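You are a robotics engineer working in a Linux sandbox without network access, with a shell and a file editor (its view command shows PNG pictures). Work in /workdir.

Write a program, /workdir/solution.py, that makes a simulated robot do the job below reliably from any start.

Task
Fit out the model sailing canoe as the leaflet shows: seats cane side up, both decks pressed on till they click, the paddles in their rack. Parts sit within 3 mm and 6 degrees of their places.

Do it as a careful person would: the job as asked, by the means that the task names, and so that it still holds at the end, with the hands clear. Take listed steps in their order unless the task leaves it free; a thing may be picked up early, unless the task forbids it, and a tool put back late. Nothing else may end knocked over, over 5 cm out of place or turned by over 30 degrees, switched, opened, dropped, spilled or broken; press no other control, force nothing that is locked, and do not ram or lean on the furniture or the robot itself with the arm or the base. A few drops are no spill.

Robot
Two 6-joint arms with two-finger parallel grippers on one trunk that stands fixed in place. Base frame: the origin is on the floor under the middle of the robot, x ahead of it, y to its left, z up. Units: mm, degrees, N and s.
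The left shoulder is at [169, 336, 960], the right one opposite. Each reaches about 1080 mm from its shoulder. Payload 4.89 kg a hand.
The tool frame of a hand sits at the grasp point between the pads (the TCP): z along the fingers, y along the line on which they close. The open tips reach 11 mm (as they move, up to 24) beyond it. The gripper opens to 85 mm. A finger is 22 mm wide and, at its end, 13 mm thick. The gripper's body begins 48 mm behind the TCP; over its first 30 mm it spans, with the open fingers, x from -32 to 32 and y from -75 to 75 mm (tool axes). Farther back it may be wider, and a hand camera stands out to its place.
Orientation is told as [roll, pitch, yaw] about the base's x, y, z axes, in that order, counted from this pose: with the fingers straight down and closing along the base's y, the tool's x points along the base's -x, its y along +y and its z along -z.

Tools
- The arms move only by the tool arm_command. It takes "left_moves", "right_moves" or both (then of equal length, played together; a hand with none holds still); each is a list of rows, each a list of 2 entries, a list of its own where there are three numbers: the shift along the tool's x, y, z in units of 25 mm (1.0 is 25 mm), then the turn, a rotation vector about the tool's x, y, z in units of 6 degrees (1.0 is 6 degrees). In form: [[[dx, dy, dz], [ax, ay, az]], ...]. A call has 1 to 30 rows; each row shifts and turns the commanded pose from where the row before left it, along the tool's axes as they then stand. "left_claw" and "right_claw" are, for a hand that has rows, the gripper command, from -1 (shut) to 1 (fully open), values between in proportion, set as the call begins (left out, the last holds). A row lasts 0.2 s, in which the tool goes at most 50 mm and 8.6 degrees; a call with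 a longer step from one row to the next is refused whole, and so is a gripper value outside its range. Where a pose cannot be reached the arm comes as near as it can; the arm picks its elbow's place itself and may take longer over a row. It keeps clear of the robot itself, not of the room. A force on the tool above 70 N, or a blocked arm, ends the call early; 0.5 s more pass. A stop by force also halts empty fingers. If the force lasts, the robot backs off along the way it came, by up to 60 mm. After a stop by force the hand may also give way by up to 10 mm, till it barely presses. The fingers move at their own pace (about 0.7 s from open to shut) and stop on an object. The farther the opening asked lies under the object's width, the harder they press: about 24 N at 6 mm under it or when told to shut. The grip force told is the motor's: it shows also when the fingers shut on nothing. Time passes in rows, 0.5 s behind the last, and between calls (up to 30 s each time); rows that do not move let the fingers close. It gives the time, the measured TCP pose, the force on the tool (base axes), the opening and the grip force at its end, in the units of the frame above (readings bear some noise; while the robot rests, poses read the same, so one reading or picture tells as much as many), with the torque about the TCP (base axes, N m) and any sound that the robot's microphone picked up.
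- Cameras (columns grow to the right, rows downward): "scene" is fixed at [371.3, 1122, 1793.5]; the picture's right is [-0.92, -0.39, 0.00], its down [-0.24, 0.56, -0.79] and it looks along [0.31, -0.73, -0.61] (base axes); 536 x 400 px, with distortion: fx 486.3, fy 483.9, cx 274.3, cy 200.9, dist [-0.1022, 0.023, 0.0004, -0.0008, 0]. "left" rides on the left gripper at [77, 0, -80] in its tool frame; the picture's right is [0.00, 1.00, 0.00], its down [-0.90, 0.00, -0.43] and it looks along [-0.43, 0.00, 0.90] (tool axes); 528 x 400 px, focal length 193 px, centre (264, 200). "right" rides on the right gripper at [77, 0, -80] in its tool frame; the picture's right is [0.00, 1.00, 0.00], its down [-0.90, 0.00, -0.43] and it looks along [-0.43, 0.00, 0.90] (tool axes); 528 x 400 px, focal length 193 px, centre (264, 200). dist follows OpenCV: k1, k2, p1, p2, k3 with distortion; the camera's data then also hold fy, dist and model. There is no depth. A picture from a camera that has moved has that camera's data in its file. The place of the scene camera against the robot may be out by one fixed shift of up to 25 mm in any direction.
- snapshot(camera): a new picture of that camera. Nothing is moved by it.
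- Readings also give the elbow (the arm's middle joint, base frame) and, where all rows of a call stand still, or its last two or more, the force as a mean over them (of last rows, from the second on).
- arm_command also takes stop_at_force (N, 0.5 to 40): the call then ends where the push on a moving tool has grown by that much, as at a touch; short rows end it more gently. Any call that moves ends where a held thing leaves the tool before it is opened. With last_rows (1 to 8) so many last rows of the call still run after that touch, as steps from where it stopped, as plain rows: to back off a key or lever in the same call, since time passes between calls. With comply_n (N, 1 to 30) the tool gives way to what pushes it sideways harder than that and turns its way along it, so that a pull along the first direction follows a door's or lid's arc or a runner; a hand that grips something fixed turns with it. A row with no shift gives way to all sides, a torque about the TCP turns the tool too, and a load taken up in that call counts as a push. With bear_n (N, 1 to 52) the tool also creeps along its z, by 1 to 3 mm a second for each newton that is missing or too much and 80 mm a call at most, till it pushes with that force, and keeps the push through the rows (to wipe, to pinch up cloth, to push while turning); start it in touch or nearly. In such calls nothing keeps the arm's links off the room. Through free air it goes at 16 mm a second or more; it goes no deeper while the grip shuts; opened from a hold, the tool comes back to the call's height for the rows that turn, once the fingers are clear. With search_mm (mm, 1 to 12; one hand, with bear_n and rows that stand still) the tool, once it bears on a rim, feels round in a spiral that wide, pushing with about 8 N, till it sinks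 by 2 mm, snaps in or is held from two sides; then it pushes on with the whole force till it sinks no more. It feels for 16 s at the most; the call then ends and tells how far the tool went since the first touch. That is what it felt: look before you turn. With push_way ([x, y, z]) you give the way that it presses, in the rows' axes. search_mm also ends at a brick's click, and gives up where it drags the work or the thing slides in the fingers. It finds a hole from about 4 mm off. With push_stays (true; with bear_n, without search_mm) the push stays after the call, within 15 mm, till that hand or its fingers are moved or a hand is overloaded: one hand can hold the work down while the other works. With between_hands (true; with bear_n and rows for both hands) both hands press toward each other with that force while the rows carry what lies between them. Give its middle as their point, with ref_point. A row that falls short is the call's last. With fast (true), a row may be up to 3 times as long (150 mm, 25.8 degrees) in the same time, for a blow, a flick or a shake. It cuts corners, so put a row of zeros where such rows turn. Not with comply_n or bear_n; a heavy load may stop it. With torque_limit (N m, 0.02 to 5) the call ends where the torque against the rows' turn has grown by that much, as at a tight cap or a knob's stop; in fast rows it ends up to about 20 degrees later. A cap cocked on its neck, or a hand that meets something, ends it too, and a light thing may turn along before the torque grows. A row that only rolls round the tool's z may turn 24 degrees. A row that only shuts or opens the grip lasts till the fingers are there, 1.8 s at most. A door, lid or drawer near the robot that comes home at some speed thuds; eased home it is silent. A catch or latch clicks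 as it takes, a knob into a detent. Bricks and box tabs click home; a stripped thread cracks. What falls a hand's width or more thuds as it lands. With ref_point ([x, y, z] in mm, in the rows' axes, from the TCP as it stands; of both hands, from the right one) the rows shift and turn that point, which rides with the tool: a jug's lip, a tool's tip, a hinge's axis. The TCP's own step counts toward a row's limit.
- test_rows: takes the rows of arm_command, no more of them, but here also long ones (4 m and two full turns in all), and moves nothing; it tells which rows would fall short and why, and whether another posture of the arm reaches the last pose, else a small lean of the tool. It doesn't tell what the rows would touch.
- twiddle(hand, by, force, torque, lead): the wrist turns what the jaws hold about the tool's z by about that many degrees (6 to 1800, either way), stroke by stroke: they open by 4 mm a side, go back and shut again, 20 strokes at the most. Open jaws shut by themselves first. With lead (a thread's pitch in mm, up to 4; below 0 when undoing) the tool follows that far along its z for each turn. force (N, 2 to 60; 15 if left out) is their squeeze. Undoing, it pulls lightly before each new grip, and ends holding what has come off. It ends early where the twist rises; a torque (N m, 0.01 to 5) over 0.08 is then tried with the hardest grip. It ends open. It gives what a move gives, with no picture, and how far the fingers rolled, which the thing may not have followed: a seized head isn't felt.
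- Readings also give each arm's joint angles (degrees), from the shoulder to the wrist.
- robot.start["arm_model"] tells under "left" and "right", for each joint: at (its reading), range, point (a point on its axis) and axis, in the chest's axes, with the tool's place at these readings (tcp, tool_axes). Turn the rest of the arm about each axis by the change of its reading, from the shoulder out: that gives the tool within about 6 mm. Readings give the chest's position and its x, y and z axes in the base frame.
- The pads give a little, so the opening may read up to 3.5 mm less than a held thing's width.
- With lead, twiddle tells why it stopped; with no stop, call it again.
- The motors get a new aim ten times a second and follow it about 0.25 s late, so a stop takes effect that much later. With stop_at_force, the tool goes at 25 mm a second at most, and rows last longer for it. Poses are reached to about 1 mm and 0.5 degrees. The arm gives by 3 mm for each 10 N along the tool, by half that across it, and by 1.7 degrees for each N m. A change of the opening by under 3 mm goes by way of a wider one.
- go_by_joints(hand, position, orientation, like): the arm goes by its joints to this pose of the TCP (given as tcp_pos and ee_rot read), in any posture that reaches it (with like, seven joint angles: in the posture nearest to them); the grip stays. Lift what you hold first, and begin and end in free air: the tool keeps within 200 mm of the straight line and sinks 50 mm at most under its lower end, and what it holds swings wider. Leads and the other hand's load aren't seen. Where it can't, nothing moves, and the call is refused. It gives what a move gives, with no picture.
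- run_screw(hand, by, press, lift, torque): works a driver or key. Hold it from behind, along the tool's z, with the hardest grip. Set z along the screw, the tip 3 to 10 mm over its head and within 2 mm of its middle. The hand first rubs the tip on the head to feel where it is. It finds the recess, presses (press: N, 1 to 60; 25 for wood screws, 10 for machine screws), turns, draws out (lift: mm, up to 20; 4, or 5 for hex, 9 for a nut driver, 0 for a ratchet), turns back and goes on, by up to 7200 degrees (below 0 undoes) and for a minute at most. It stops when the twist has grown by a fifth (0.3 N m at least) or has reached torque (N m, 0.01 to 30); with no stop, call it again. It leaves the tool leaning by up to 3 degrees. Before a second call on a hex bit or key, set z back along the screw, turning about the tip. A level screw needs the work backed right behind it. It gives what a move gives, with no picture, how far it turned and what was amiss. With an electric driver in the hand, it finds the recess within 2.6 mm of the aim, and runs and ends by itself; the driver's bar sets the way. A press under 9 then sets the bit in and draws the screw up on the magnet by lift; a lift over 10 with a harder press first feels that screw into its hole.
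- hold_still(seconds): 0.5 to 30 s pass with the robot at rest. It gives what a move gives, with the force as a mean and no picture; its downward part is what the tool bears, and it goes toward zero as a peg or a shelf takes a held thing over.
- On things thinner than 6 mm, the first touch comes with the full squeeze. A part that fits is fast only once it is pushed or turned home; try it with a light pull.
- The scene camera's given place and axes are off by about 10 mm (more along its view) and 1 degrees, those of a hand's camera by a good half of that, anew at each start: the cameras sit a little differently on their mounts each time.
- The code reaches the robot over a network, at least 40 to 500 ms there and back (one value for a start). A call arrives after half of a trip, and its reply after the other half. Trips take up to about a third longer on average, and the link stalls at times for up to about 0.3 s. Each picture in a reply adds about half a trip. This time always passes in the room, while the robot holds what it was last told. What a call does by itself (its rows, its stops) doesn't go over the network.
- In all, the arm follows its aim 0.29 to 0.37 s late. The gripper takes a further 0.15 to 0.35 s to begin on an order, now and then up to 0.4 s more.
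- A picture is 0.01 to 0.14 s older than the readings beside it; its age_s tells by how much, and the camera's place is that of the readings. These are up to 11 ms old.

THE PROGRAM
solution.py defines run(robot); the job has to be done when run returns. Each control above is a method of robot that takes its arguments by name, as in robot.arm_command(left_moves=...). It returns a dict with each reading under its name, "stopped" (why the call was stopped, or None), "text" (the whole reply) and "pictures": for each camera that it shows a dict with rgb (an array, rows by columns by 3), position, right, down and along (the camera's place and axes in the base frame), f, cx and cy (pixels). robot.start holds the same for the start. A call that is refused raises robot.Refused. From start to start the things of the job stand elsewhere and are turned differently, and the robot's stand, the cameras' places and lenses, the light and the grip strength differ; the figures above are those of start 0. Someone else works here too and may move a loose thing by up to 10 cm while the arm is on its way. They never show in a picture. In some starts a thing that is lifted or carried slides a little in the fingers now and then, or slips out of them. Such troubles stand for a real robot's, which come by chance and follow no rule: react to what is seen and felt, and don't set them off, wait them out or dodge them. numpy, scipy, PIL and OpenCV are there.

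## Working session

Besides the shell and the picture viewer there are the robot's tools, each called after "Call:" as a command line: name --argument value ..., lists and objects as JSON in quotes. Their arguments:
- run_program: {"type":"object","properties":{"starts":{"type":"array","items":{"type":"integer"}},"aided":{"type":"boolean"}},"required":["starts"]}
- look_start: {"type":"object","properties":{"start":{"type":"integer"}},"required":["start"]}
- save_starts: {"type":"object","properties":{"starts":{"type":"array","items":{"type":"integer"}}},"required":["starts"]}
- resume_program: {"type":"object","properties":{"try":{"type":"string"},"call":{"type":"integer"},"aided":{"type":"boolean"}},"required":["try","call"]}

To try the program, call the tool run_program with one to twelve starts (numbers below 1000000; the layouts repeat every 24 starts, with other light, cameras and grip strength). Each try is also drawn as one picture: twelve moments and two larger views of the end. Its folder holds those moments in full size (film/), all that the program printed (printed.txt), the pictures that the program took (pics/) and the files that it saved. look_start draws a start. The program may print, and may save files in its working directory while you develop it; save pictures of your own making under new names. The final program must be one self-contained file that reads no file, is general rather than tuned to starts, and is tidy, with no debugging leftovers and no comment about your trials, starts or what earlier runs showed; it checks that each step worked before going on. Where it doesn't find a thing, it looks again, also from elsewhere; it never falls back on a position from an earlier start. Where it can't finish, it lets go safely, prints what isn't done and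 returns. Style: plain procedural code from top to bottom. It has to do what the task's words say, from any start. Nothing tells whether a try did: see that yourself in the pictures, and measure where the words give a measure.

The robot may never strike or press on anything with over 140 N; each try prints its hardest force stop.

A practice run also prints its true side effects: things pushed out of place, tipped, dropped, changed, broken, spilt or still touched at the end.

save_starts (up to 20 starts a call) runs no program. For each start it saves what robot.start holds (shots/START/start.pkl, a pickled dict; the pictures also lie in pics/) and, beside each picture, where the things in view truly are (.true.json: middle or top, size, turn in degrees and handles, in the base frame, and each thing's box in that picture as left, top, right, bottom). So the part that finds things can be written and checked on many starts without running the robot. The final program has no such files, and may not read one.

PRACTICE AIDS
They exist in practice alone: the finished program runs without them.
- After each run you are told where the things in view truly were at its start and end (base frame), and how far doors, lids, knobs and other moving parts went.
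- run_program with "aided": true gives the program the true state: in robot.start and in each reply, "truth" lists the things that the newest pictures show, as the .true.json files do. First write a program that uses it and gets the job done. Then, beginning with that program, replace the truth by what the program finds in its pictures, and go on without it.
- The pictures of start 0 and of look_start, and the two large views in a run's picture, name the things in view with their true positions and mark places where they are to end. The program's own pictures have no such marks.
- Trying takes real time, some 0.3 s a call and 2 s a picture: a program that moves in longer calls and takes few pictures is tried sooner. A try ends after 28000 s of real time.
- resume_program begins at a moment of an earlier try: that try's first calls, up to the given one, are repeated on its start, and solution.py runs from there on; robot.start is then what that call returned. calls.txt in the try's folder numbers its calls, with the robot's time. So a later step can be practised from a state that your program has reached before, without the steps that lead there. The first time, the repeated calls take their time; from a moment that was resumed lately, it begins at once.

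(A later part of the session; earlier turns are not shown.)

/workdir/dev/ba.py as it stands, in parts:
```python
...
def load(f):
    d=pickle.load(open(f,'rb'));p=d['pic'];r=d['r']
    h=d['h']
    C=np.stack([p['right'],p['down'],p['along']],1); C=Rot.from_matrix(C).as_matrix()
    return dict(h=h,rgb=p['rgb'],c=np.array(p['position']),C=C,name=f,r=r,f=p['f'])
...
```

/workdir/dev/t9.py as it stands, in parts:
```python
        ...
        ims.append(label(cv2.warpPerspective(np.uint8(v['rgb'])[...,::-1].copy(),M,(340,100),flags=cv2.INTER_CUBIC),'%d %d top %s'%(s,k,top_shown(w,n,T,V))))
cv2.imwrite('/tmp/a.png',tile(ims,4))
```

View /workdir/runs/033_start138/film.png

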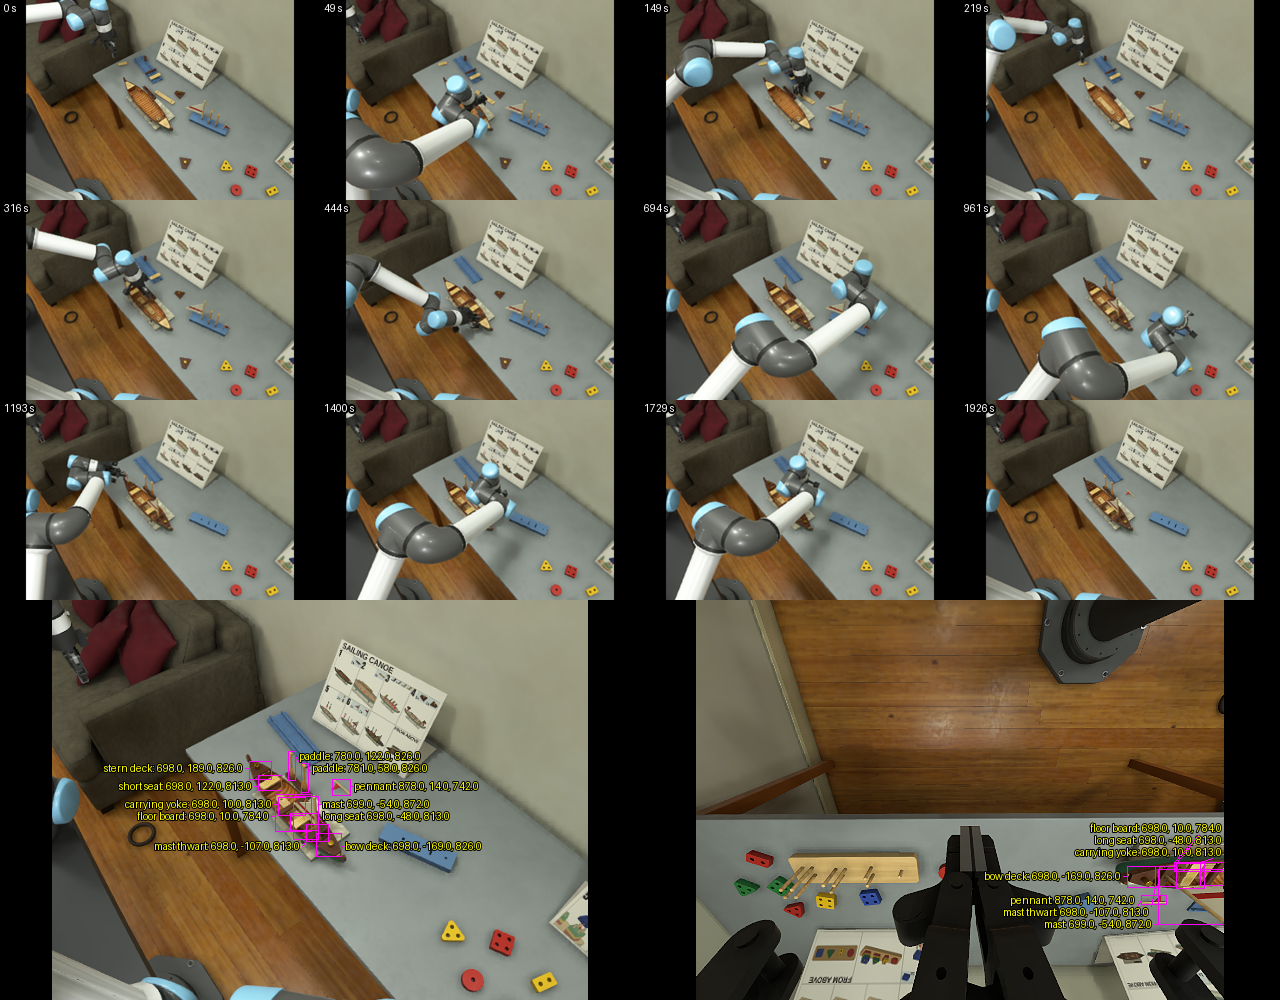

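```bash
cd /workdir && export OMP_NUM_THREADS=1 OPENBLAS_NUM_THREADS=1; cat runs/033_start138/pics/$(ls runs/033_start138/pics | grep json | tail -1); echo; python3 - <<'EOF'
import glob,json,numpy as np
d='runs/033_start138'
calls=[l.split() for l in open(d+'/calls.txt')]
snaps=[(int(c[0]),float(c[1])) for c in calls if c[3]=='snapshot']
fs=sorted(glob.glob(d+'/pics/*.json'))
print(len(snaps),len(fs), fs[:5])
fs=[f for f in fs if '/000_' not in f]
for (n,t),f in zip(snaps,fs):
    if t>940:
        j=json.load(open(f))
        print(n,t,f.split('/')[-1],np.round(j['position']),np.round(j['along'],2))
EOF
```

```text
{"position": [744.9, -14.9, 911.9], "right": [-0.0194, 0.9911, 0.1314], "down": [0.7694, -0.0691, 0.6351], "along": [0.6384, 0.1135, -0.7612], "f": 193.0, "cx": 264.0, "cy": 200.0, "age_s": 0.092}
229 232 ['runs/033_start138/pics/000_left.json', 'runs/033_start138/pics/000_right.json', 'runs/033_start138/pics/000_scene.json', 'runs/033_start138/pics/002_left.json', 'runs/033_start138/pics/005_left.json']
376 951.3 421_right.json [ 934. -348.  934.] [ 0.04 -0.36 -0.93]
379 960.6 424_right.json [ 849. -463.  947.] [ 0.47  0.45 -0.76]
381 967.1 427_right.json [ 890. -306.  932.] [ 0.36 -0.45 -0.82]
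385 973.6 431_right.json [ 890. -306.  901.] [ 0.36 -0.45 -0.82]
389 981.3 435_right.json [ 889. -299.  929.] [ 0.36 -0.48 -0.8 ]
395 1001.8 441_left.json [ 639.  420. 1092.] [ 0.61 -0.   -0.79]
397 1004.4 443_left.json [ 787.  420. 1095.] [ 0.61 -0.   -0.79]
399 1007.8 445_left.json [ 788.  141. 1091.] [ 0.6  0.  -0.8]
401 1010.4 447_left.json [ 638.  139. 1092.] [ 0.61  0.01 -0.79]
404 1018.9 451_right.json [ 637. -420. 1092.] [ 0.61 -0.   -0.79]
406 1021.5 453_right.json [ 787. -420. 1093.] [ 0.61 -0.   -0.79]
408 1024.9 455_right.json [ 787. -140. 1094.] [ 0.61 -0.   -0.79]
410 1027.5 457_right.json [ 636. -140. 1092.] [ 0.61 -0.   -0.79]
412 1038.0 459_right.json [ 669.  123. 1041.] [ 0.17  0.6  -0.79]
416 1051.1 463_left.json [ 603.  274. 1010.] [ 0.62 -0.51 -0.6 ]
418 1054.2 465_left.json [ 698.  272. 1103.] [ 0.   -0.43 -0.9 ]
420 1066.4 467_left.json [804. 309. 891.] [ 0.24 -0.48 -0.85]
423 1075.7 471_left.json [871. 205. 898.] [-0.22  0.38 -0.9 ]
425 1079.5 473_left.json [713. 212. 903.] [ 0.66  0.28 -0.69]
427 1088.5 475_left.json [799. 220. 906.] [ 0.24  0.08 -0.97]
431 1095.5 479_left.json [800. 220. 874.] [ 0.24  0.08 -0.97]
434 1101.5 482_left.json [798. 220. 906.] [ 0.24  0.08 -0.97]
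441 1124.6 489_left.json [778. -74. 884.] [ 0.58  0.09 -0.81]
445 1140.3 494_right.json [883. -24. 895.] [-0.22 -0.38 -0.9 ]
448 1150.6 497_right.json [ 883. -117.  895.] [-0.22  0.37 -0.9 ]
451 1161.1 500_right.json [868. -62. 906.] [ 0.01 -0.02 -1.  ]
456 1171.3 505_right.json [867. -61. 871.] [ 0.01 -0.02 -1.  ]
459 1177.5 508_right.json [869. -61. 905.] [ 0.01 -0.02 -1.  ]
461 1184.7 510_right.json [592. 261. 894.] [ 0.82 -0.58  0.03]
463 1187.6 512_right.json [593. 260. 876.] [ 0.82 -0.58  0.03]
469 1198.3 519_right.json [593. 260. 856.] [ 0.82 -0.57  0.03]
474 1210.4 524_right.json [ 633.  189. 1006.] [ 0.4 -0.2 -0.9]
477 1221.0 527_right.json [ 741.  173. 1009.] [-0.43  0.   -0.9 ]
480 1234.6 530_left.json [ 746.  122. 1019.] [-0.28  0.36 -0.89]
484 1241.6 534_left.json [746. 123. 988.] [-0.28  0.36 -0.89]
490 1254.8 540_left.json [ 638.  421. 1092.] [ 0.61  0.   -0.79]
492 1257.6 543_left.json [ 787.  421. 1093.] [ 0.61  0.   -0.79]
494 1261.0 545_left.json [ 787.  140. 1094.] [ 0.61  0.   -0.79]
496 1263.7 547_left.json [ 639.  140. 1092.] [ 0.61  0.   -0.79]
499 1272.3 550_right.json [ 638. -418. 1092.] [ 0.6   0.01 -0.8 ]
501 1275.0 552_right.json [ 789. -421. 1094.] [ 0.61  0.   -0.79]
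503 1278.5 554_right.json [ 788. -142. 1093.] [ 0.61  0.   -0.79]
505 1281.2 556_right.json [ 637. -141. 1093.] [ 0.61  0.   -0.79]
507 1291.0 558_right.json [ 634.  189. 1040.] [ 0.4 -0.2 -0.9]
510 1299.7 561_right.json [ 660.   76. 1013.] [ 0.12  0.69 -0.71]
512 1303.6 563_right.json [ 743.  173. 1042.] [-0.43  0.   -0.9 ]
514 1316.5 565_right.json [616. 103. 894.] [-0.37  0.21 -0.9 ]
516 1321.0 567_right.json [517.  53. 872.] [ 0.37  0.55 -0.75]
519 1332.0 571_left.json [491. 174. 874.] [ 0.57 -0.33 -0.75]
522 1349.3 574_right.json [505.  45. 864.] [ 0.44  0.41 -0.8 ]
528 1362.0 580_right.json [505.  46. 828.] [ 0.44  0.41 -0.8 ]
531 1368.0 583_right.json [505.  46. 863.] [ 0.44  0.41 -0.8 ]
537 1386.5 589_right.json [ 882. -114.  895.] [-0.22  0.37 -0.9 ]
539 1393.8 591_right.json [831. -24. 894.] [ 0.22 -0.37 -0.9 ]
541 1400.3 594_right.json [ 753. -125.  913.] [ 0.58  0.31 -0.75]
544 1413.8 597_right.json [862.  42. 880.] [ 0.06 -0.43 -0.9 ]
550 1426.6 603_right.json [865.  42. 846.] [ 0.07 -0.43 -0.9 ]
553 1432.6 606_right.json [863.  42. 878.] [ 0.07 -0.43 -0.9 ]
559 1444.9 612_right.json [855. -18. 892.] [ 0.   -0.43 -0.9 ]
562 1454.3 615_right.json [ 882. -116.  892.] [-0.21  0.37 -0.9 ]
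564 1459.0 617_right.json [ 752. -126.  912.] [ 0.58  0.31 -0.75]
572 1487.8 626_right.json [882. -24. 892.] [-0.   -0.43 -0.9 ]
574 1493.4 628_right.json [ 775. -130.  910.] [ 0.59  0.3  -0.75]
576 1498.1 630_right.json [ 907. -122.  893.] [-0.22  0.37 -0.9 ]
579 1510.7 633_right.json [894. -50. 904.] [ 0.01 -0.04 -1.  ]
585 1523.5 639_right.json [894. -50. 871.] [ 0.01 -0.04 -1.  ]
588 1529.6 642_right.json [894. -49. 903.] [ 0.01 -0.04 -1.  ]
593 1544.5 647_left.json [ 638.  422. 1092.] [ 0.61  0.   -0.79]
595 1547.2 649_left.json [ 788.  421. 1092.] [ 0.61  0.   -0.79]
597 1550.7 651_left.json [ 787.  140. 1093.] [ 0.61  0.   -0.79]
599 1553.4 653_left.json [ 638.  141. 1093.] [ 0.61  0.   -0.79]
602 1561.9 657_right.json [ 639. -420. 1093.] [ 0.61  0.   -0.8 ]
604 1564.6 659_right.json [ 788. -420. 1093.] [ 0.61  0.   -0.8 ]
606 1567.9 661_right.json [ 788. -142. 1094.] [ 0.61  0.   -0.8 ]
608 1570.6 663_right.json [ 638. -140. 1093.] [ 0.61  0.   -0.79]
610 1581.4 665_right.json [775. -32. 910.] [ 0.64  0.11 -0.76]
612 1586.0 667_right.json [863.  38. 929.] [ 0.   -0.43 -0.9 ]
615 1596.1 670_right.json [888. -59. 929.] [-0.21  0.37 -0.9 ]
617 1607.8 672_right.json [ 904. -121.  894.] [-0.21  0.37 -0.9 ]
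619 1612.4 674_right.json [ 772. -129.  911.] [ 0.59  0.31 -0.75]
621 1617.9 676_right.json [878. -24. 892.] [-0.   -0.43 -0.9 ]
629 1646.7 685_right.json [927. -26. 891.] [-0.21 -0.37 -0.9 ]
631 1652.3 687_right.json [787. -90. 912.] [ 0.64  0.09 -0.76]
633 1657.8 689_right.json [ 928. -116.  892.] [-0.21  0.37 -0.9 ]
637 1675.8 693_left.json [859.  65. 842.] [ 0.29 -0.7  -0.65]
643 1688.6 699_left.json [858.  64. 810.] [ 0.29 -0.7  -0.65]
646 1694.6 702_left.json [860.  63. 842.] [ 0.29 -0.7  -0.65]
652 1710.5 708_left.json [859.  61. 893.] [-0.   -0.43 -0.9 ]
657 1728.7 714_right.json [844. -75. 931.] [ 0.    0.49 -0.87]
659 1735.8 716_right.json [752.  18. 922.] [ 0.59 -0.1  -0.8 ]
663 1777.8 720_left.json [ 638.  420. 1093.] [ 0.6  0.  -0.8]
665 1780.6 722_left.json [ 788.  419. 1093.] [ 0.61  0.01 -0.79]
667 1783.9 724_left.json [ 788.  141. 1092.] [ 0.61  0.   -0.79]
669 1786.7 726_left.json [ 637.  141. 1092.] [ 0.61 -0.   -0.79]
672 1795.3 729_right.json [ 640. -422. 1092.] [ 0.61  0.   -0.79]
674 1798.0 731_right.json [ 789. -421. 1093.] [ 0.61  0.   -0.79]
676 1801.3 733_right.json [ 790. -141. 1093.] [ 0.61  0.   -0.79]
678 1803.9 735_right.json [ 637. -142. 1093.] [ 0.61  0.   -0.79]
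680 1814.1 737_right.json [859.  60. 893.] [ 0.   -0.43 -0.9 ]
683 1825.3 741_right.json [844. -76. 931.] [ 0.01  0.49 -0.87]
685 1832.6 743_right.json [752.  18. 921.] [ 0.58 -0.1  -0.81]
687 1856.3 745_right.json [857.  61. 892.] [ 0.   -0.43 -0.9 ]
690 1867.1 748_right.json [844. -76. 930.] [ 0.    0.49 -0.87]
692 1874.0 750_right.json [745. -15. 912.] [ 0.64  0.11 -0.76]
```

```bash
cd /workdir && export OMP_NUM_THREADS=1 OPENBLAS_NUM_THREADS=1; cat > dev/tilepics.py <<'EOF'
# tilepics.py RUN START ids... : tiles the program's own pictures
import sys,glob,cv2,numpy as np,os
d='/workdir/runs/%03d_start%s/pics/'%(int(sys.argv[1]),sys.argv[2])
N=int(os.environ.get('N',3));S=float(os.environ.get('S',1))
ims=[]
for k in sys.argv[3:]:
    f=glob.glob(d+'%03d_*.png'%int(k))[0];im=cv2.imread(f)
    if 'C' in os.environ:
        x0,y0,x1,y1=map(int,os.environ['C'].split(','));im=im[y0:y1,x0:x1]
    im=cv2.resize(im,None,fx=S,fy=S,interpolation=cv2.INTER_CUBIC)
    cv2.putText(im,os.path.basename(f)[:-4],(4,16),0,0.55,(0,255,255),1);ims.append(im)
while len(ims)%N: ims.append(ims[0]*0)
cv2.imwrite('/tmp/a.png',np.vstack([np.hstack(ims[i:i+N]) for i in range(0,len(ims),N)]))
EOF
N=4 S=1.3 C=114,60,414,330 python3 dev/tilepics.py 33 138 427 431 435 475 479 482 500 505 508 510 512 519 524 527 530 534
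```

```text
(no output)
```

View /tmp/a.png

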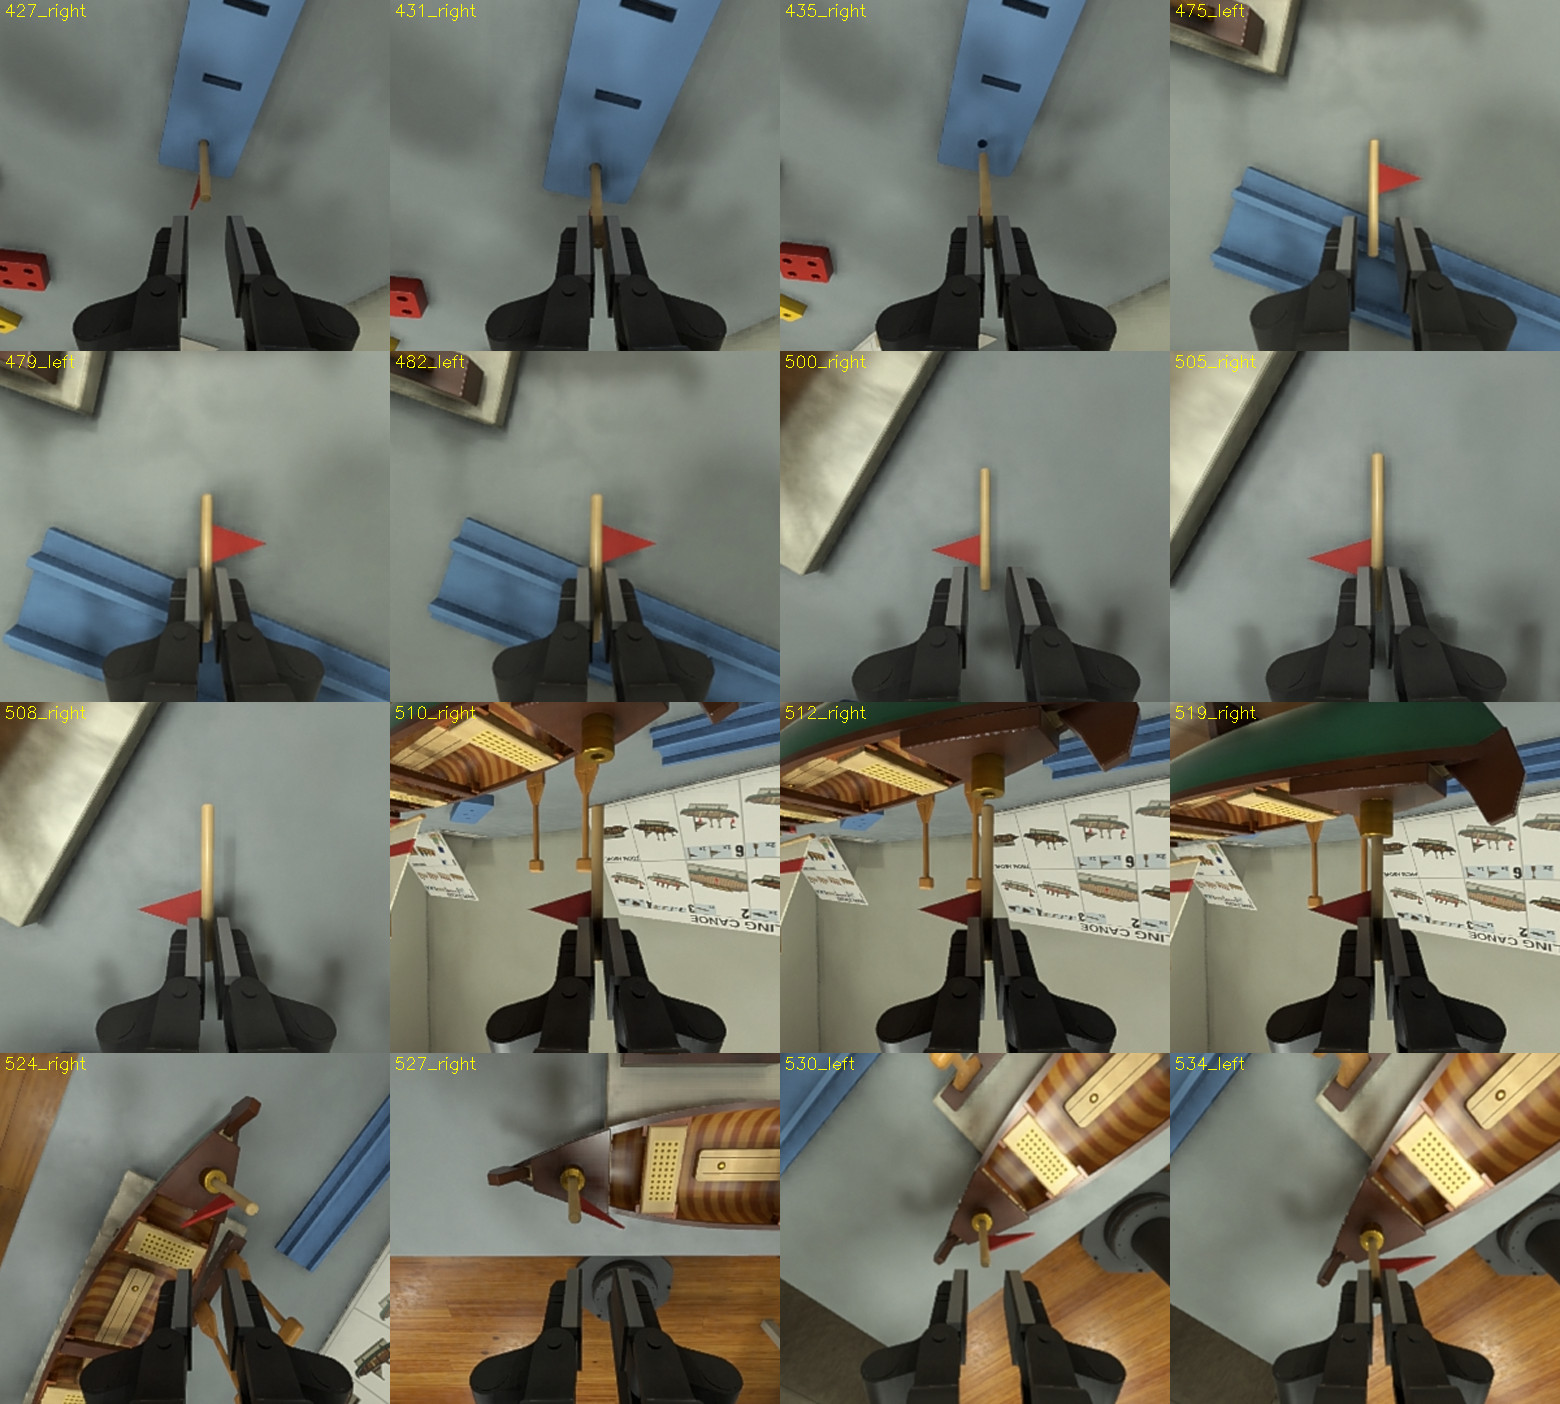

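```bash
cd /workdir && export OMP_NUM_THREADS=1 OPENBLAS_NUM_THREADS=1; N=5 S=1.05 C=114,60,414,330 python3 dev/tilepics.py 33 138 565 574 580 583 589 591 597 603 606 612 615 626 633 639 642 672 676 685 693 699 702 708 714 745 750; sed -n '480,704p' runs/033_start138/calls.txt | awk '{printf "%s:%s:%s ", $1,$2,substr($4,1,1)}'
```

```text
480:1234.6:s 481:1236.7:a 482:1239.5:a 483:1241.5:a 484:1241.6:s 485:1243.9:a 486:1246.5:a 487:1247.3:a 488:1249.2:a 489:1254.6:a 490:1254.8:s 491:1257.3:a 492:1257.6:s 493:1260.9:a 494:1261.0:s 495:1263.5:a 496:1263.7:s 497:1268.7:a 498:1272.1:a 499:1272.3:s 500:1274.8:a 501:1275.0:s 502:1278.4:a 503:1278.5:s 504:1281.0:a 505:1281.2:s 506:1290.8:a 507:1291.0:s 508:1298.2:a 509:1299.6:a 510:1299.7:s 511:1303.4:a 512:1303.6:s 513:1316.3:a 514:1316.5:s 515:1320.9:a 516:1321.0:s 517:1327.2:a 518:1331.8:a 519:1332.0:s 520:1343.0:a 521:1349.2:a 522:1349.3:s 523:1351.4:a 524:1354.0:a 525:1356.8:a 526:1359.7:a 527:1361.8:a 528:1362.0:s 529:1365.1:a 530:1367.9:a 531:1368.0:s 532:1374.8:a 533:1378.4:a 534:1380.2:a 535:1382.8:a 536:1386.3:a 537:1386.5:s 538:1393.6:a 539:1393.8:s 540:1400.2:a 541:1400.3:s 542:1411.5:a 543:1413.7:a 544:1413.8:s 545:1416.0:a 546:1418.8:a 547:1421.6:a 548:1424.4:a 549:1426.4:a 550:1426.6:s 551:1429.7:a 552:1432.5:a 553:1432.6:s 554:1434.4:a 555:1438.0:a 556:1440.0:a 557:1442.6:a 558:1444.7:a 559:1444.9:s 560:1452.2:a 561:1454.2:a 562:1454.3:s 563:1458.8:a 564:1459.0:s 565:1467.7:a 566:1470.7:a 567:1473.5:a 568:1476.3:a 569:1479.9:a 570:1482.7:a 571:1487.7:a 572:1487.8:s 573:1493.3:a 574:1493.4:s 575:1498.0:a 576:1498.1:s 577:1507.5:a 578:1510.5:a 579:1510.7:s 580:1513.1:a 581:1515.7:a 582:1518.5:a 583:1521.3:a 584:1523.3:a 585:1523.5:s 586:1526.7:a 587:1529.5:a 588:1529.6:s 589:1532.9:a 590:1534.9:a 591:1540.8:a 592:1544.2:a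 593:1544.5:s 594:1547.1:a 595:1547.2:s 596:1550.5:a 597:1550.7:s 598:1553.2:a 599:1553.4:s 600:1558.3:a 601:1561.8:a 602:1561.9:s 603:1564.5:a 604:1564.6:s 605:1567.8:a 606:1567.9:s 607:1570.5:a 608:1570.6:s 609:1581.3:a 610:1581.4:s 611:1585.9:a 612:1586.0:s 613:1593.4:a 614:1596.0:a 615:1596.1:s 616:1607.7:a 617:1607.8:s 618:1612.3:a 619:1612.4:s 620:1617.8:a 621:1617.9:s 622:1626.8:a 623:1629.8:a 624:1632.6:a 625:1635.4:a 626:1639.0:a 627:1641.9:a 628:1646.6:a 629:1646.7:s 630:1652.1:a 631:1652.3:s 632:1657.6:a 633:1657.8:s 634:1666.2:a 635:1673.1:a 636:1675.7:a 637:1675.8:s 638:1678.0:a 639:1680.8:a 640:1683.6:a 641:1686.4:a 642:1688.4:a 643:1688.6:s 644:1691.7:a 645:1694.5:a 646:1694.6:s 647:1698.1:a 648:1701.7:a 649:1703.7:a 650:1706.3:a 651:1710.4:a 652:1710.5:s 653:1717.9:a 654:1720.1:a 655:1726.9:a 656:1728.6:a 657:1728.7:s 658:1735.7:a 659:1735.8:s 660:1749.7:a 661:1751.1:a 662:1777.7:a 663:1777.8:s 664:1780.5:a 665:1780.6:s 666:1783.8:a 667:1783.9:s 668:1786.6:a 669:1786.7:s 670:1791.7:a 671:1795.2:a 672:1795.3:s 673:1797.9:a 674:1798.0:s 675:1801.2:a 676:1801.3:s 677:1803.8:a 678:1803.9:s 679:1814.0:a 680:1814.1:s 681:1821.5:a 682:1825.2:a 683:1825.3:s 684:1832.4:a 685:1832.6:s 686:1856.1:a 687:1856.3:s 688:1863.7:a 689:1866.9:a 690:1867.1:s 691:1873.9:a 692:1874.0:s 693:1888.2:a 694:1890.0:a 695:1897.5:a 696:1901.5:a 697:1904.5:a 698:1907.3:a 699:1910.1:a 700:1913.7:a 701:1916.5:a 702:1923.4:a 703:1924.8:a 704:1926.1:a 
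```

View /tmp/a.png

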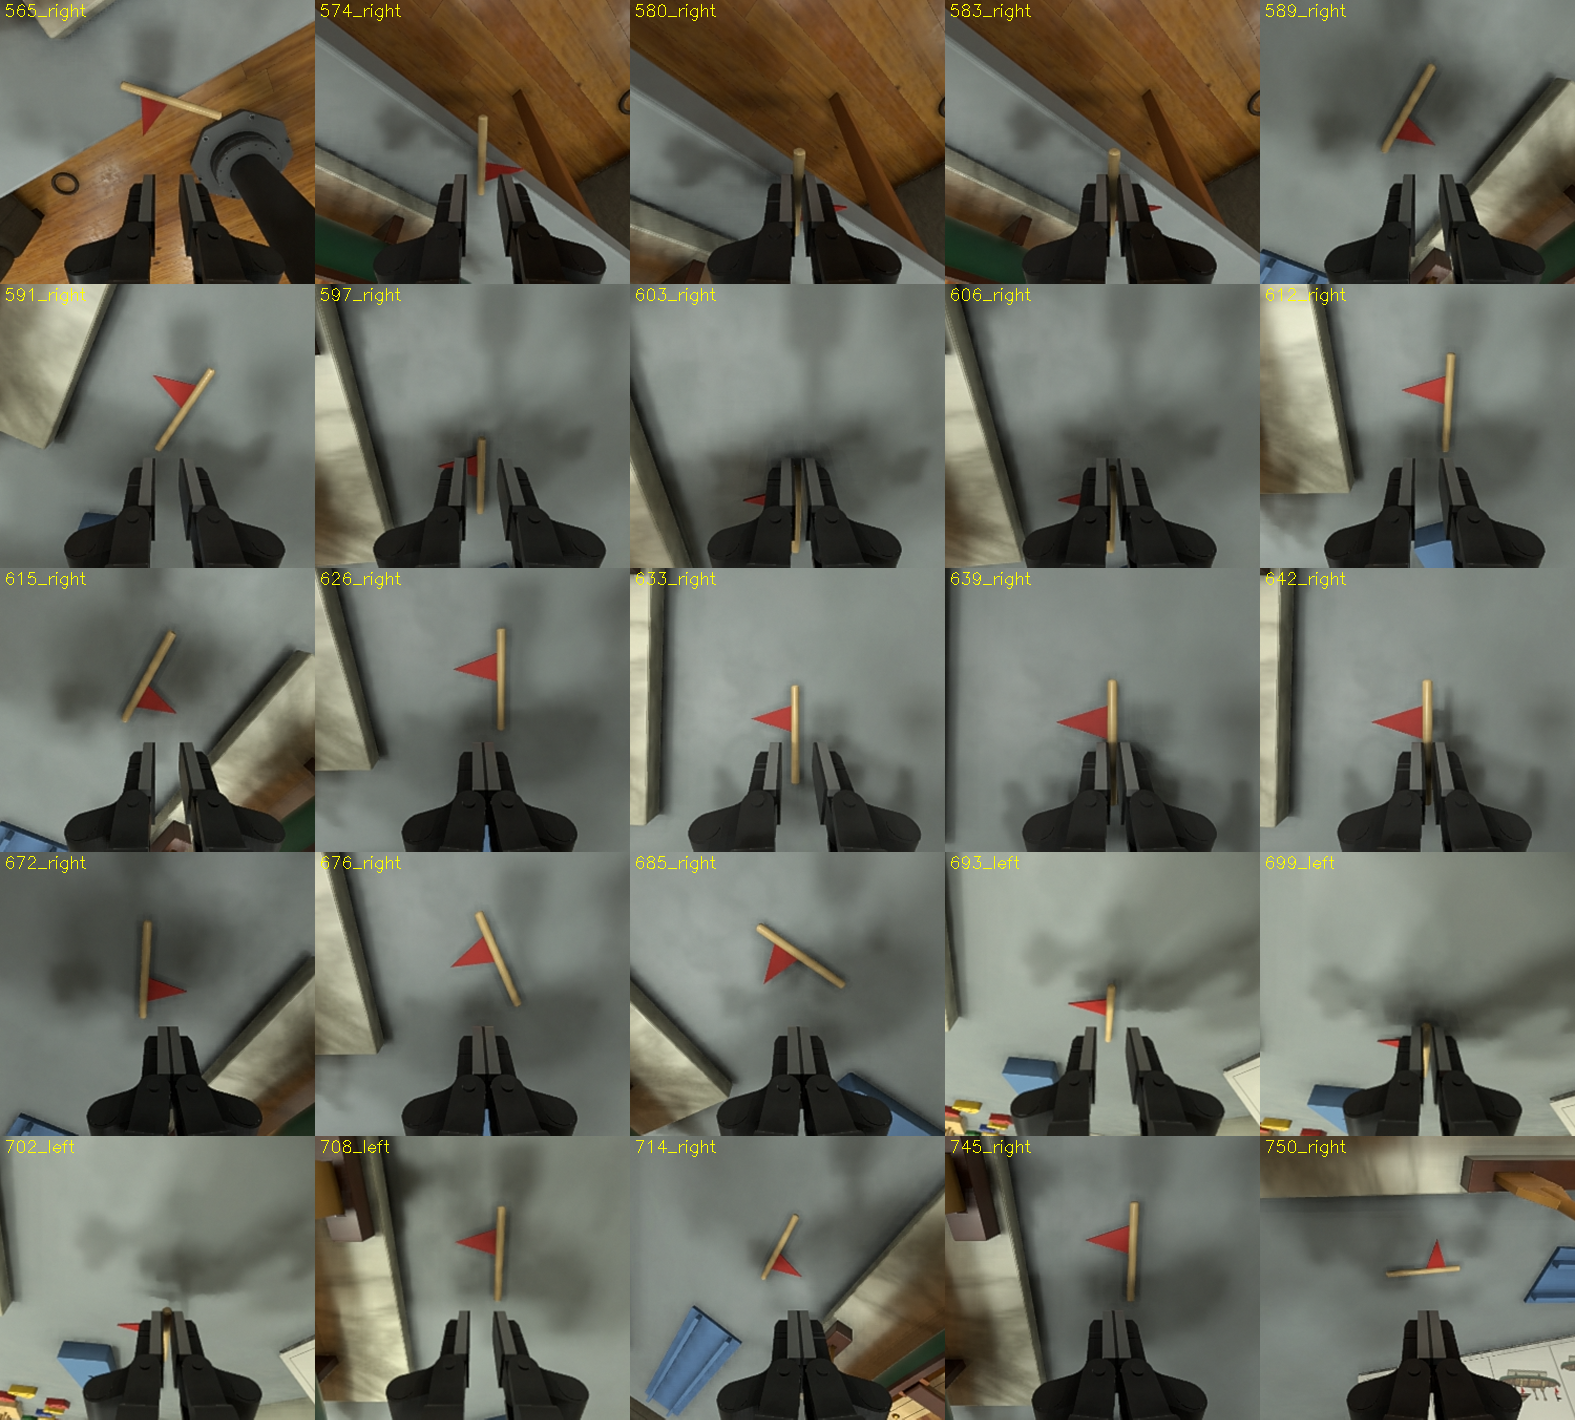

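```bash
cd /workdir && cat dev/lib.py; cat src/d_arms.py; ls runs | grep -E '^02[678]' | tr '\n' ' '
```

```text
import glob,pickle,sys,time,os
for _f in sorted(glob.glob('/workdir/src/[a-y]_*.py')): exec(compile(open(_f).read(),_f,'exec'))
np.set_printoptions(precision=2,suppress=True,linewidth=200)
def rpyT(p,r):
    T=np.eye(4);T[:3,:3]=Rotation.from_euler('xyz',r,degrees=True).as_matrix()@np.diag([-1.,1,-1]);T[:3,3]=p;return T
def loadv(f,world=None):
    d=pickle.load(open(f,'rb'));p=d['pic'];r=d['r'];h=d['h']
    told=np.eye(4);told[:3,:3]=Rotation.from_matrix(np.stack([p['right'],p['down'],p['along']],1)).as_matrix();told[:3,3]=p['position']
    v=dict(hand=h,rgb=np.float32(p['rgb']),told=told,tool=rpyT(r[h+'_tcp_pos'],r[h+'_ee_rot']),gap=r[h+'_finger_gap'],f=p['f'],centre=np.array([p['cx']-.5,p['cy']-.5]),name=f,truth=d.get('truth'))
    v['paints']=paint_maps(v['rgb']);v['free']=clear_of_hand(v,world['mount'][h] if world else np.eye(4))
    return v
def draw(world,v,things,sc=2,crop=None,match=None):
    im=cv2.resize(np.uint8(v['rgb'])[...,::-1],None,fx=sc,fy=sc,interpolation=cv2.INTER_CUBIC)
    im=np.ascontiguousarray(im);allp=[]
    for n,T in things.items():
        e,o=visible_edges(world,v,n,T)
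        px=project(world,v,moved(T,e[:,:3]))[0];allp.append(project(world,v,moved(T,world['shapes'][n]['corners']))[0])
        for (x,y),oo in zip((px+.5)*sc-.5,o): cv2.circle(im,(int(x*16),int(y*16)),10 if sc>2 else 4,(255,0,255) if oo else (255,255,0),-1,cv2.LINE_AA,4)
    if crop:
        c=(np.vstack(allp).min(0)+np.vstack(allp).max(0))/2 if isinstance(crop,int) else crop[1:]
        r=crop if isinstance(crop,int) else crop[0]
        im=cv2.getRectSubPix(im,(int(r*sc),int(r*sc)),(float(round(c[0]*sc)+.5),float(round(c[1]*sc)+.5)))
    return im
def tile(ims,cols):
    h=max(i.shape[0] for i in ims)+4;w=max(i.shape[1] for i in ims)+4
    W=np.zeros((h*((len(ims)+cols-1)//cols),w*cols,3),np.uint8)
    for k,i in enumerate(ims): W[h*(k//cols):h*(k//cols)+i.shape[0],w*(k%cols):w*(k%cols)+i.shape[1]]=i
    return W
def label(im,t): cv2.putText(im,str(t),(3,14),0,0.5,(0,255,255),1);return im
def truth(s): return pickle.load(open('/workdir/data/%d/truth.pk'%s,'rb'))
def edge_report(recs,shape,groups=None):
    """recs: (edges, outline, offset, weight, lever in the model's frame). Prints how each edge should move."""
    e,o,off,w,lv=[np.concatenate([r[i] for r in recs]) for i in range(5)]
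    ids=e[:,14].astype(int) if groups is None else groups(e)
    for k in np.unique(ids):
      for oo in (True,False):
        m=(ids==k)&(w>0.06)&(o==oo)
        if m.sum()<25: continue
        d=np.zeros(3)
        for sc in (1,.7,.5,.5):
            W=w[m]/(1+((off[m]-lv[m]@d)/sc)**2);A=lv[m].T*W
            d=np.linalg.solve(A@lv[m]+np.eye(3)*W.sum()*0.003,A@off[m])
        r=off[m]-lv[m]@d
        print(k,'out' if oo else 'cre','at',e[m,:3].mean(0).round(1),'n',m.sum(),'frac %.2f'%(m.sum()/((ids==k)&(o==oo)).sum()),'move',d,'bias %.2f mad %.2f w %.2f'%(np.median(off[m]),np.median(np.abs(r)),w[m].mean()))
TN={'short seat':'short seat','long seat':'long seat','yoke':'carrying yoke','mast thwart':'mast thwart','floor board':'floor board','bow deck':'bow deck','stern deck':'stern deck','rest':'parts rest','block':'parts block','leaflet':'canoe leaflet','hull':'canoe hull'}
def true_poses(s):
    T=truth(s);P={}
    for n,k in TN.items():
        if k not in T: continue
        t=T[k];c=t['centre'];y=t['yaw']
        if n=='hull': P[n]=shift(c[0]-24,c[1],740)
        elif n in('rest','block'): P[n]=shift(c[0],c[1],740)@turn('z',y)
        elif n=='leaflet': P[n]=shift(c[0],c[1],740)@turn('z',y+90)
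        elif 'deck' in n: P[n]=shift(c[0],c[1],c[2]-12)@turn('z',y+180*('stern' in n))@shift(-2)
        elif n=='floor board': P[n]=shift(*c)@turn('z',y)
        else: P[n]=shift(*c)@turn('z',y+90)
    if 'block' in P:
        for n,T_ in IN_BLOCK.items(): P[n]=P['block']@T_
    return P
_SH=None
def shapes():
    global _SH
    if _SH is None:
        key=hash_src=open('/workdir/src/a_geometry.py').read()+open('/workdir/src/b_models.py').read()
        try:
            k,_SH=pickle.load(open('/tmp/shapes.pkl','rb'));assert k==key
        except Exception:
            _SH=build_shapes();pickle.dump((key,_SH),open('/tmp/shapes.pkl','wb'))
    return _SH
def calworld(s):
    T,m=pickle.load(open('/workdir/dev/cal.pkl','rb'))[s]
    return dict(shapes=shapes(),poses={'hull':T},mount=m,random=np.random.default_rng(0),table=T[2,3],held=None,fitted=[],missed=[],fallen={},**{'put in':set()})
def views(s,w,pat='s??'): return [loadv(f,w) for f in sorted(glob.glob('/workdir/data/%d/%s.pkl'%(s,pat)))]
def symdiff(n,A,B):
    c=[np.eye(4)]
    if n in PLANKS or n in('rest','block') or 'paddle' in n: c.append(turn('z',180))
    return min((apart(A@k,B) for k in c),key=lambda a:a[1])
def rv(run,k):
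    """view k of a run, with its world"""
    d=pickle.load(open(glob.glob('/workdir/runs/%03d_*/v%03d.pkl'%(run,k))[0] if isinstance(run,int) else '%s/v%03d.pkl'%(run,k),'rb'));v=d['view'];w=d['world']
    w.update(shapes=shapes(),random=np.random.default_rng(0));w.setdefault('fallen',{});w.setdefault('missed',[])
    v['rgb']=np.float32(v['rgb']);v['paints']=paint_maps(v['rgb']);v['free']=clear_of_hand(v,w['mount'][v['hand']])
    return w,v


# ---------------------------------------------------------------- arms

SIDES = {"left": 1, "right": -1}
FINGERS_DOWN = np.diag([-1.0, 1.0, -1.0, 1.0])
STILL = [[0, 0, 0], [0, 0, 0]]
LONGEST_STRETCH = 811.0
LINK_RADIUS = 62.0
SAFE_ROOM = 20.0


def tool_of(world, hand):
    pose = shift(*world["reading"][hand + "_tcp_pos"])
    pose[:3, :3] = Rotation.from_euler("xyz", world["reading"][hand + "_ee_rot"], degrees=True).as_matrix()
    return pose @ FINGERS_DOWN


def gap_of(world, hand):
    return world["reading"][hand + "_finger_gap"]


def command(world, hand, rows, gap=None, **options):
    """One call of the arm. Returns why it was stopped, or None.

    Rows count from the pose that the arm was last told, which it meets only to a millimetre or so;
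    that pose is kept, and drawn toward the readings a little with each call.
    """
    if gap is not None:
        options[hand + "_claw"] = float(np.clip(gap / 42.5 - 1, -1, 1))
    world["reading"] = world["robot"].arm_command(**{hand + "_moves": rows}, **options)
    pose, tool = world["commanded"][hand], tool_of(world, hand)
    for way, angle in rows:
        pose = pose @ shift(*np.multiply(way, 25)) @ spin(np.multiply(angle, 6))
    lost = world["reading"]["stopped"] or "bear_n" in options or apart(tool, pose)[0] > 2.5
    world["commanded"][hand] = nudged(pose, difference(tool, pose) * (1 if lost else 0.25))
    if world["held"]:
        for sound in re.findall("snap|click|pop", "".join(re.findall("heard.*", world["reading"]["text"]))):
            world["held"]["clicked"] = sound != "pop"
    return world["reading"]["stopped"]


def follow(world, hand, poses, gap=None, **options):
    """Takes the tool through the poses, a row for each. Returns whether it got to the last."""
    for first in range(0, len(poses), 29):
        chain = [world["commanded"][hand], *poses[first:first + 29]]
        steps = [inverse(before) @ after for before, after in zip(chain, chain[1:])]
        rows = [[(step[:3, 3] / 25).tolist(), (rotation_vector(step) / 6).tolist()] for step in steps]
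        stopped = command(world, hand, rows + [STILL], gap, **options)
        distance, angle = apart(tool_of(world, hand), chain[-1])
        if stopped or distance > 12 or angle > 2:
            return False
    return True


def glide(world, hand, pose, pace=5.0, gap=None, **options):
    """Moves the tool straight to a pose nearby, by pace mm a row."""
    start = world["commanded"][hand]
    step = difference(pose, start)
    count = int(max(np.linalg.norm(step[:3]), 2 * np.linalg.norm(step[3:])) / pace) + 1
    return follow(world, hand, [nudged(start, step * (row + 1) / count) for row in range(count)], gap, **options)


def settle(world, hand, pose, point):
    """Approaches the pose anew till a point that rides with the tool is right over its place."""
    for attempt in range(10):
        miss = (moved(tool_of(world, hand), point) - moved(pose, point))[:2]
        off = np.abs(miss) > 0.25 + 0.02 * attempt
        if not off.any() or not follow(world, hand, [shift(*-1.5 * np.sign(miss) * off) @ pose, pose]):
            break


def downward(world, hand):
    """The way down, in the tool's axes."""
    return (-tool_of(world, hand)[2, :3]).tolist()


def bear_down(world, hand, force, floor):
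    """Lets the tool sink till it bears with that force or has come down to the height floor."""
    for _ in range(8):
        before = tool_of(world, hand)[2, 3]
        stopped = command(world, hand, [STILL] * 10, bear_n=force, push_way=downward(world, hand))
        if stopped or not floor < tool_of(world, hand)[2, 3] < before - 0.5:
            break


def weight_on(world, hand):
    command(world, hand, [STILL] * 10)
    return -world["reading"][hand + "_mean force"][2]


def posture(world, hand, poses):
    """For tool poses: the arm's stretch, its swivel at the shoulder, the wrist's roll, and points along its links."""
    base = world["chest"] + (60, 420 * SIDES[hand], 0)
    along = poses[:, :3, 2]
    wrist = poses[:, :3, 3] - 242 * along - base
    swivel = np.arctan2(wrist[:, 1], wrist[:, 0]) + SIDES[hand] * np.arcsin(134 / np.maximum(np.hypot(wrist[:, 0], wrist[:, 1]), 140))
    across = np.c_[-np.sin(swivel), np.cos(swivel), 0 * swivel]
    ahead = unit(np.cross(along, across))
    knuckle = wrist - 100 * ahead
    forearm = knuckle + 134 * SIDES[hand] * across
    stretch = np.linalg.norm(forearm, axis=1, keepdims=True)
    elbow = 0.52 * forearm + np.cross(unit(forearm), across) * np.sqrt(np.maximum(425 ** 2 - (0.52 * stretch) ** 2, 0))
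    roll = np.arctan2(-(poses[:, :3, 1] * ahead).sum(1), (poses[:, :3, 1] * np.cross(ahead, along)).sum(1))
    links = [a + (b - a) * share for a, b, count in ((wrist + 45 * along, knuckle, 1), (wrist, knuckle, 2), (knuckle, forearm, 3), (forearm, elbow, 8))
             for share in np.arange(count) / count]
    return stretch[:, 0], np.degrees(swivel), np.degrees(roll), base + np.stack(links, 1)


def strain(world, hand, poses):
    """How near the poses are to the limits of the arm: 0 where they are easy, infinite out of reach."""
    stretch, _, roll, _ = posture(world, hand, poses)
    lean = np.degrees(np.arccos(np.clip(-poses[:, 2, 2], -1, 1)))
    cost = (np.maximum(stretch - 760, 0) / 40) ** 2 + (np.maximum(np.abs(roll) - 110, 0) / 60) ** 2 + (lean / 60) ** 2
    return np.where((stretch < LONGEST_STRETCH) & (stretch > 230) & (np.abs(roll) < 170) & (lean < 68), cost, np.inf)


def obstacles_of(points):
    """The points, highest first, and a tree to search those that stand tall."""
    points = np.float32(points[np.argsort(-points[:, 2])])
    return np.ascontiguousarray(points.T), cKDTree(points[points[:, 2] > TABLE_HEIGHT + 30])


def obstacles(world, ignore=(), cloud="coarse cloud"):
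    clouds = [moved(pose, world["shapes"][name][cloud]) for name, pose in world["poses"].items() if name not in ignore]
    return obstacles_of(np.vstack([np.zeros((0, 3)), *clouds]))


@functools.lru_cache(maxsize=None)
def hand_boxes(gap):
    """The boxes of a hand, with a margin round all but the fingers."""
    middles, halves = gripper_boxes(gap)
    return np.float32(middles), np.float32(halves + 2.0 * (middles[:, 2:] < -20) + 3.0 * (middles[:, 2:] < -70))


def lowest(poses, gap, load=None):
    """The height of the lowest corner of the hand or its load, at each tool pose."""
    middles, halves = hand_boxes(gap)
    heights = (poses[:, 2, :3] @ middles.T - np.abs(poses[:, 2, :3]) @ halves.T).min(1)
    return np.minimum(poses[:, 2, 3] + heights, bottom_of(load[0], poses @ load[1]) if load else np.inf)


def arm_room(world, hand, poses, scene):
    """How far the links of the arm keep from the obstacles and the table, at each tool pose."""
    links = posture(world, hand, poses)[3]
    return np.minimum(scene[1].query(links, distance_upper_bound=LINK_RADIUS + 50)[0], links[..., 2] - world["table"]).min(1) - LINK_RADIUS


def within(points, low, high):
    """Which of the points, given as rows of x, y and z, lie in a box."""
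    return ((points > np.float32(low)[:, None]) & (points < np.float32(high)[:, None])).all(0)


def hand_room(pose, gap, scene, load=None, room=35.0):
    """How far a hand and its load, a shape and its pose in the tool, keep from the obstacles; no more than room."""
    points = scene[0][:, scene[0][2] > lowest(pose[None], gap, load)[0] - room]
    points = np.float32(pose[:3, :3].T) @ (points - np.float32(pose[:3, 3:]))
    if load:
        corners = moved(load[1], load[0]["corners"])
        near = points[:, within(points, corners.min(0) - room, corners.max(0) + room)].T
        room = min(room, -depth_in(load[0], moved(inverse(load[1]), near)).max(initial=-room))
    middles, halves = hand_boxes(gap)
    for group in (middles[:, 2] > -20, (middles[:, 2] <= -20) & (middles[:, 2] > -70), middles[:, 2] <= -70):
        near = points[:, within(points, (middles - halves)[group].min(0) - room, (middles + halves)[group].max(0) + room)]
        beyond = np.maximum(np.abs(near - middles[group, :, None]) - halves[group, :, None], 0)
        room = min(room, np.sqrt((beyond ** 2).sum(1).min(initial=room ** 2)))
    return room


def open_room(world, hand, poses, gap, scene, load=None):
    """The room that the arm's links have, and that the hand has above whatever may lie about on the table."""
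    return np.minimum(arm_room(world, hand, poses, scene), np.maximum(lowest(poses, gap, load) - world["table"] - 25, 2))


def poses_of(states):
    """Tool poses for rows of x, y, z, lean about x and y, and yaw."""
    states = np.array(states, float).reshape(-1, 6)
    poses = np.tile(np.eye(4), (len(states), 1, 1))
    poses[:, :3, 3] = states[:, :3]
    poses[:, :3, :3] = (Rotation.from_rotvec(states[:, 3:] * (1, 1, 0), degrees=True)
                        * Rotation.from_rotvec(states[:, 3:] * (0, 0, 1), degrees=True)).as_matrix()
    return poses @ FINGERS_DOWN


def state_of(world, hand, pose):
    """The row for a tool pose; its yaw counts as the wrist turns, so that paths between rows pass no stop."""
    lean = unit(np.array([pose[1, 2], -pose[0, 2], 0])) * np.degrees(np.arccos(np.clip(-pose[2, 2], -1, 1)))
    yaw = heading(spin(-lean) @ pose @ FINGERS_DOWN)
    _, swivel, roll, _ = posture(world, hand, pose[None])
    return np.r_[pose[:3, 3], lean[:2], yaw + 360 * np.round((swivel[0] + roll[0] - yaw) / 360)]


def detours(world, start, end):
    """Corner points of paths from start to end, the plain and low ones first."""
    yield [start, end]
    random = world["random"]
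    for attempt in range(1000):
        wildness = min(attempt / 100, random.uniform(0.3, 2))
        top = max(start[2], end[2]) + random.uniform(-10, min(10 + (4 if world["held"] else 12) * attempt, 250))
        halves = []
        for one, other in ((start, end), (end, start)):
            corner = one + (other - one) * random.uniform(0, min(0.2 + wildness, 0.6)) * (attempt > 8)
            corner[:2] += wildness * np.array([-abs(random.normal(0, 120)), random.normal(0, 60)])
            corner[2] = one[2] + (top - one[2]) * (1 if attempt % 3 == 0 else random.uniform(0.4, 1))
            corner[4] -= min(wildness, 1) * random.uniform(0, 25)
            upward = [one + np.eye(6)[2] * (corner[2] - one[2]) * random.uniform(0.2, 1)] if attempt > 30 and random.random() < 0.6 else []
            halves.append([one, *upward, corner])
        yield halves[0] + halves[1][::-1]


def route(world, hand, target, gap):
    """Poses, a row apart, that lead to the target within reach and clear of everything; None if none is found."""
    ends = np.array([tool_of(world, hand), target])
    load = load_of(world, hand)
    scene = obstacles(world, [world["held"]["name"]] if load else [])
    at_start, at_end = np.minimum(open_room(world, hand, ends, gap, scene, load), [hand_room(pose, gap, scene, load) for pose in ends])
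    for attempt, corners in enumerate(detours(world, *(state_of(world, hand, pose) for pose in ends))):
        counts = [int(max(np.linalg.norm((b - a)[:3]) / 5, np.linalg.norm((b - a)[3:]) / 1.3)) + 1 for a, b in zip(corners, corners[1:])]
        poses = poses_of(np.vstack([np.linspace(a, b, count + 1)[1:] for a, b, count in zip(corners, corners[1:], counts)]))
        steps = np.arange(len(poses))
        needed = np.clip(np.minimum(at_start + 0.6 * steps, at_end + 0.6 * steps[::-1]) - 2.5, 0.5, max(SAFE_ROOM - attempt / 15, 6))
        rooms = open_room(world, hand, poses, gap, scene, load)
        if (rooms < needed).any() or not np.isfinite(strain(world, hand, poses[2:])).all():
            continue
        for index in world["random"].permutation(steps[::2]):
            rooms[index] = hand_room(poses[index], gap, scene, load, min(rooms[index], 35))
            if rooms[index] < needed[index]:
                break
        else:
            return paced(poses, rooms, np.cumsum(counts) - 1)
    return None


def paced(poses, rooms, corners):
    """Thins out a path so that the arm goes the faster the more room it has, and slows down for the corners."""
    rows, index = [], -1
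    for corner in corners:
        while index < corner:
            stride = int(np.clip(rooms[max(index, 0):index + 8].min() / 4, 1, 7))
            while apart(poses[min(index + stride, corner)], poses[max(index, 0)])[1] > (6.6 if index >= 0 else 4):
                stride -= 1
            index = min(index + min(stride, max(3, (corner - index + 1) // 2)), corner)
            rows.append(poses[index])
    return rows


def load_of(world, hand):
    held = world["held"]
    return (world["shapes"][held["name"]], held["pose"]) if held and held["hand"] == hand else None


def parking(hand):
    return shift(400, 600 * SIDES[hand], 1080) @ FINGERS_DOWN


def go(world, hand, target, gap=None):
    """Takes a hand to the target through free air; where no path leads there, it first rises a little."""
    path = route(world, hand, target, gap or gap_of(world, hand))
    if path is None and tool_of(world, hand)[2, 3] < world["table"] + 260:
        glide(world, hand, shift(z=25) @ world["commanded"][hand], 3, stop_at_force=5)
        path = route(world, hand, target, gap or gap_of(world, hand))
    return path is not None and follow(world, hand, path, gap)


def travel(world, hand, target, gap=None):
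    """Takes a hand to the target, with the other one out of the way. Returns whether it arrived."""
    other = "right" if hand == "left" else "left"
    parked = apart(tool_of(world, other), parking(other))[0] < 60 or go(world, other, parking(other))
    return parked and go(world, hand, target, gap)
026_start112 026_start113 026_start114 026_start115 026_start116 026_start117 026_start118 026_start119 026_start120 026_start121 026_start122 026_start123 027_start100 027_start101 027_start102 027_start103 027_start104 027_start105 027_start106 027_start107 027_start108 027_start109 027_start110 027_start111 028_start124 028_start125 028_start126 028_start127 028_start128 028_start129 028_start130 028_start131 028_start132 028_start133 028_start134 028_start135 
```

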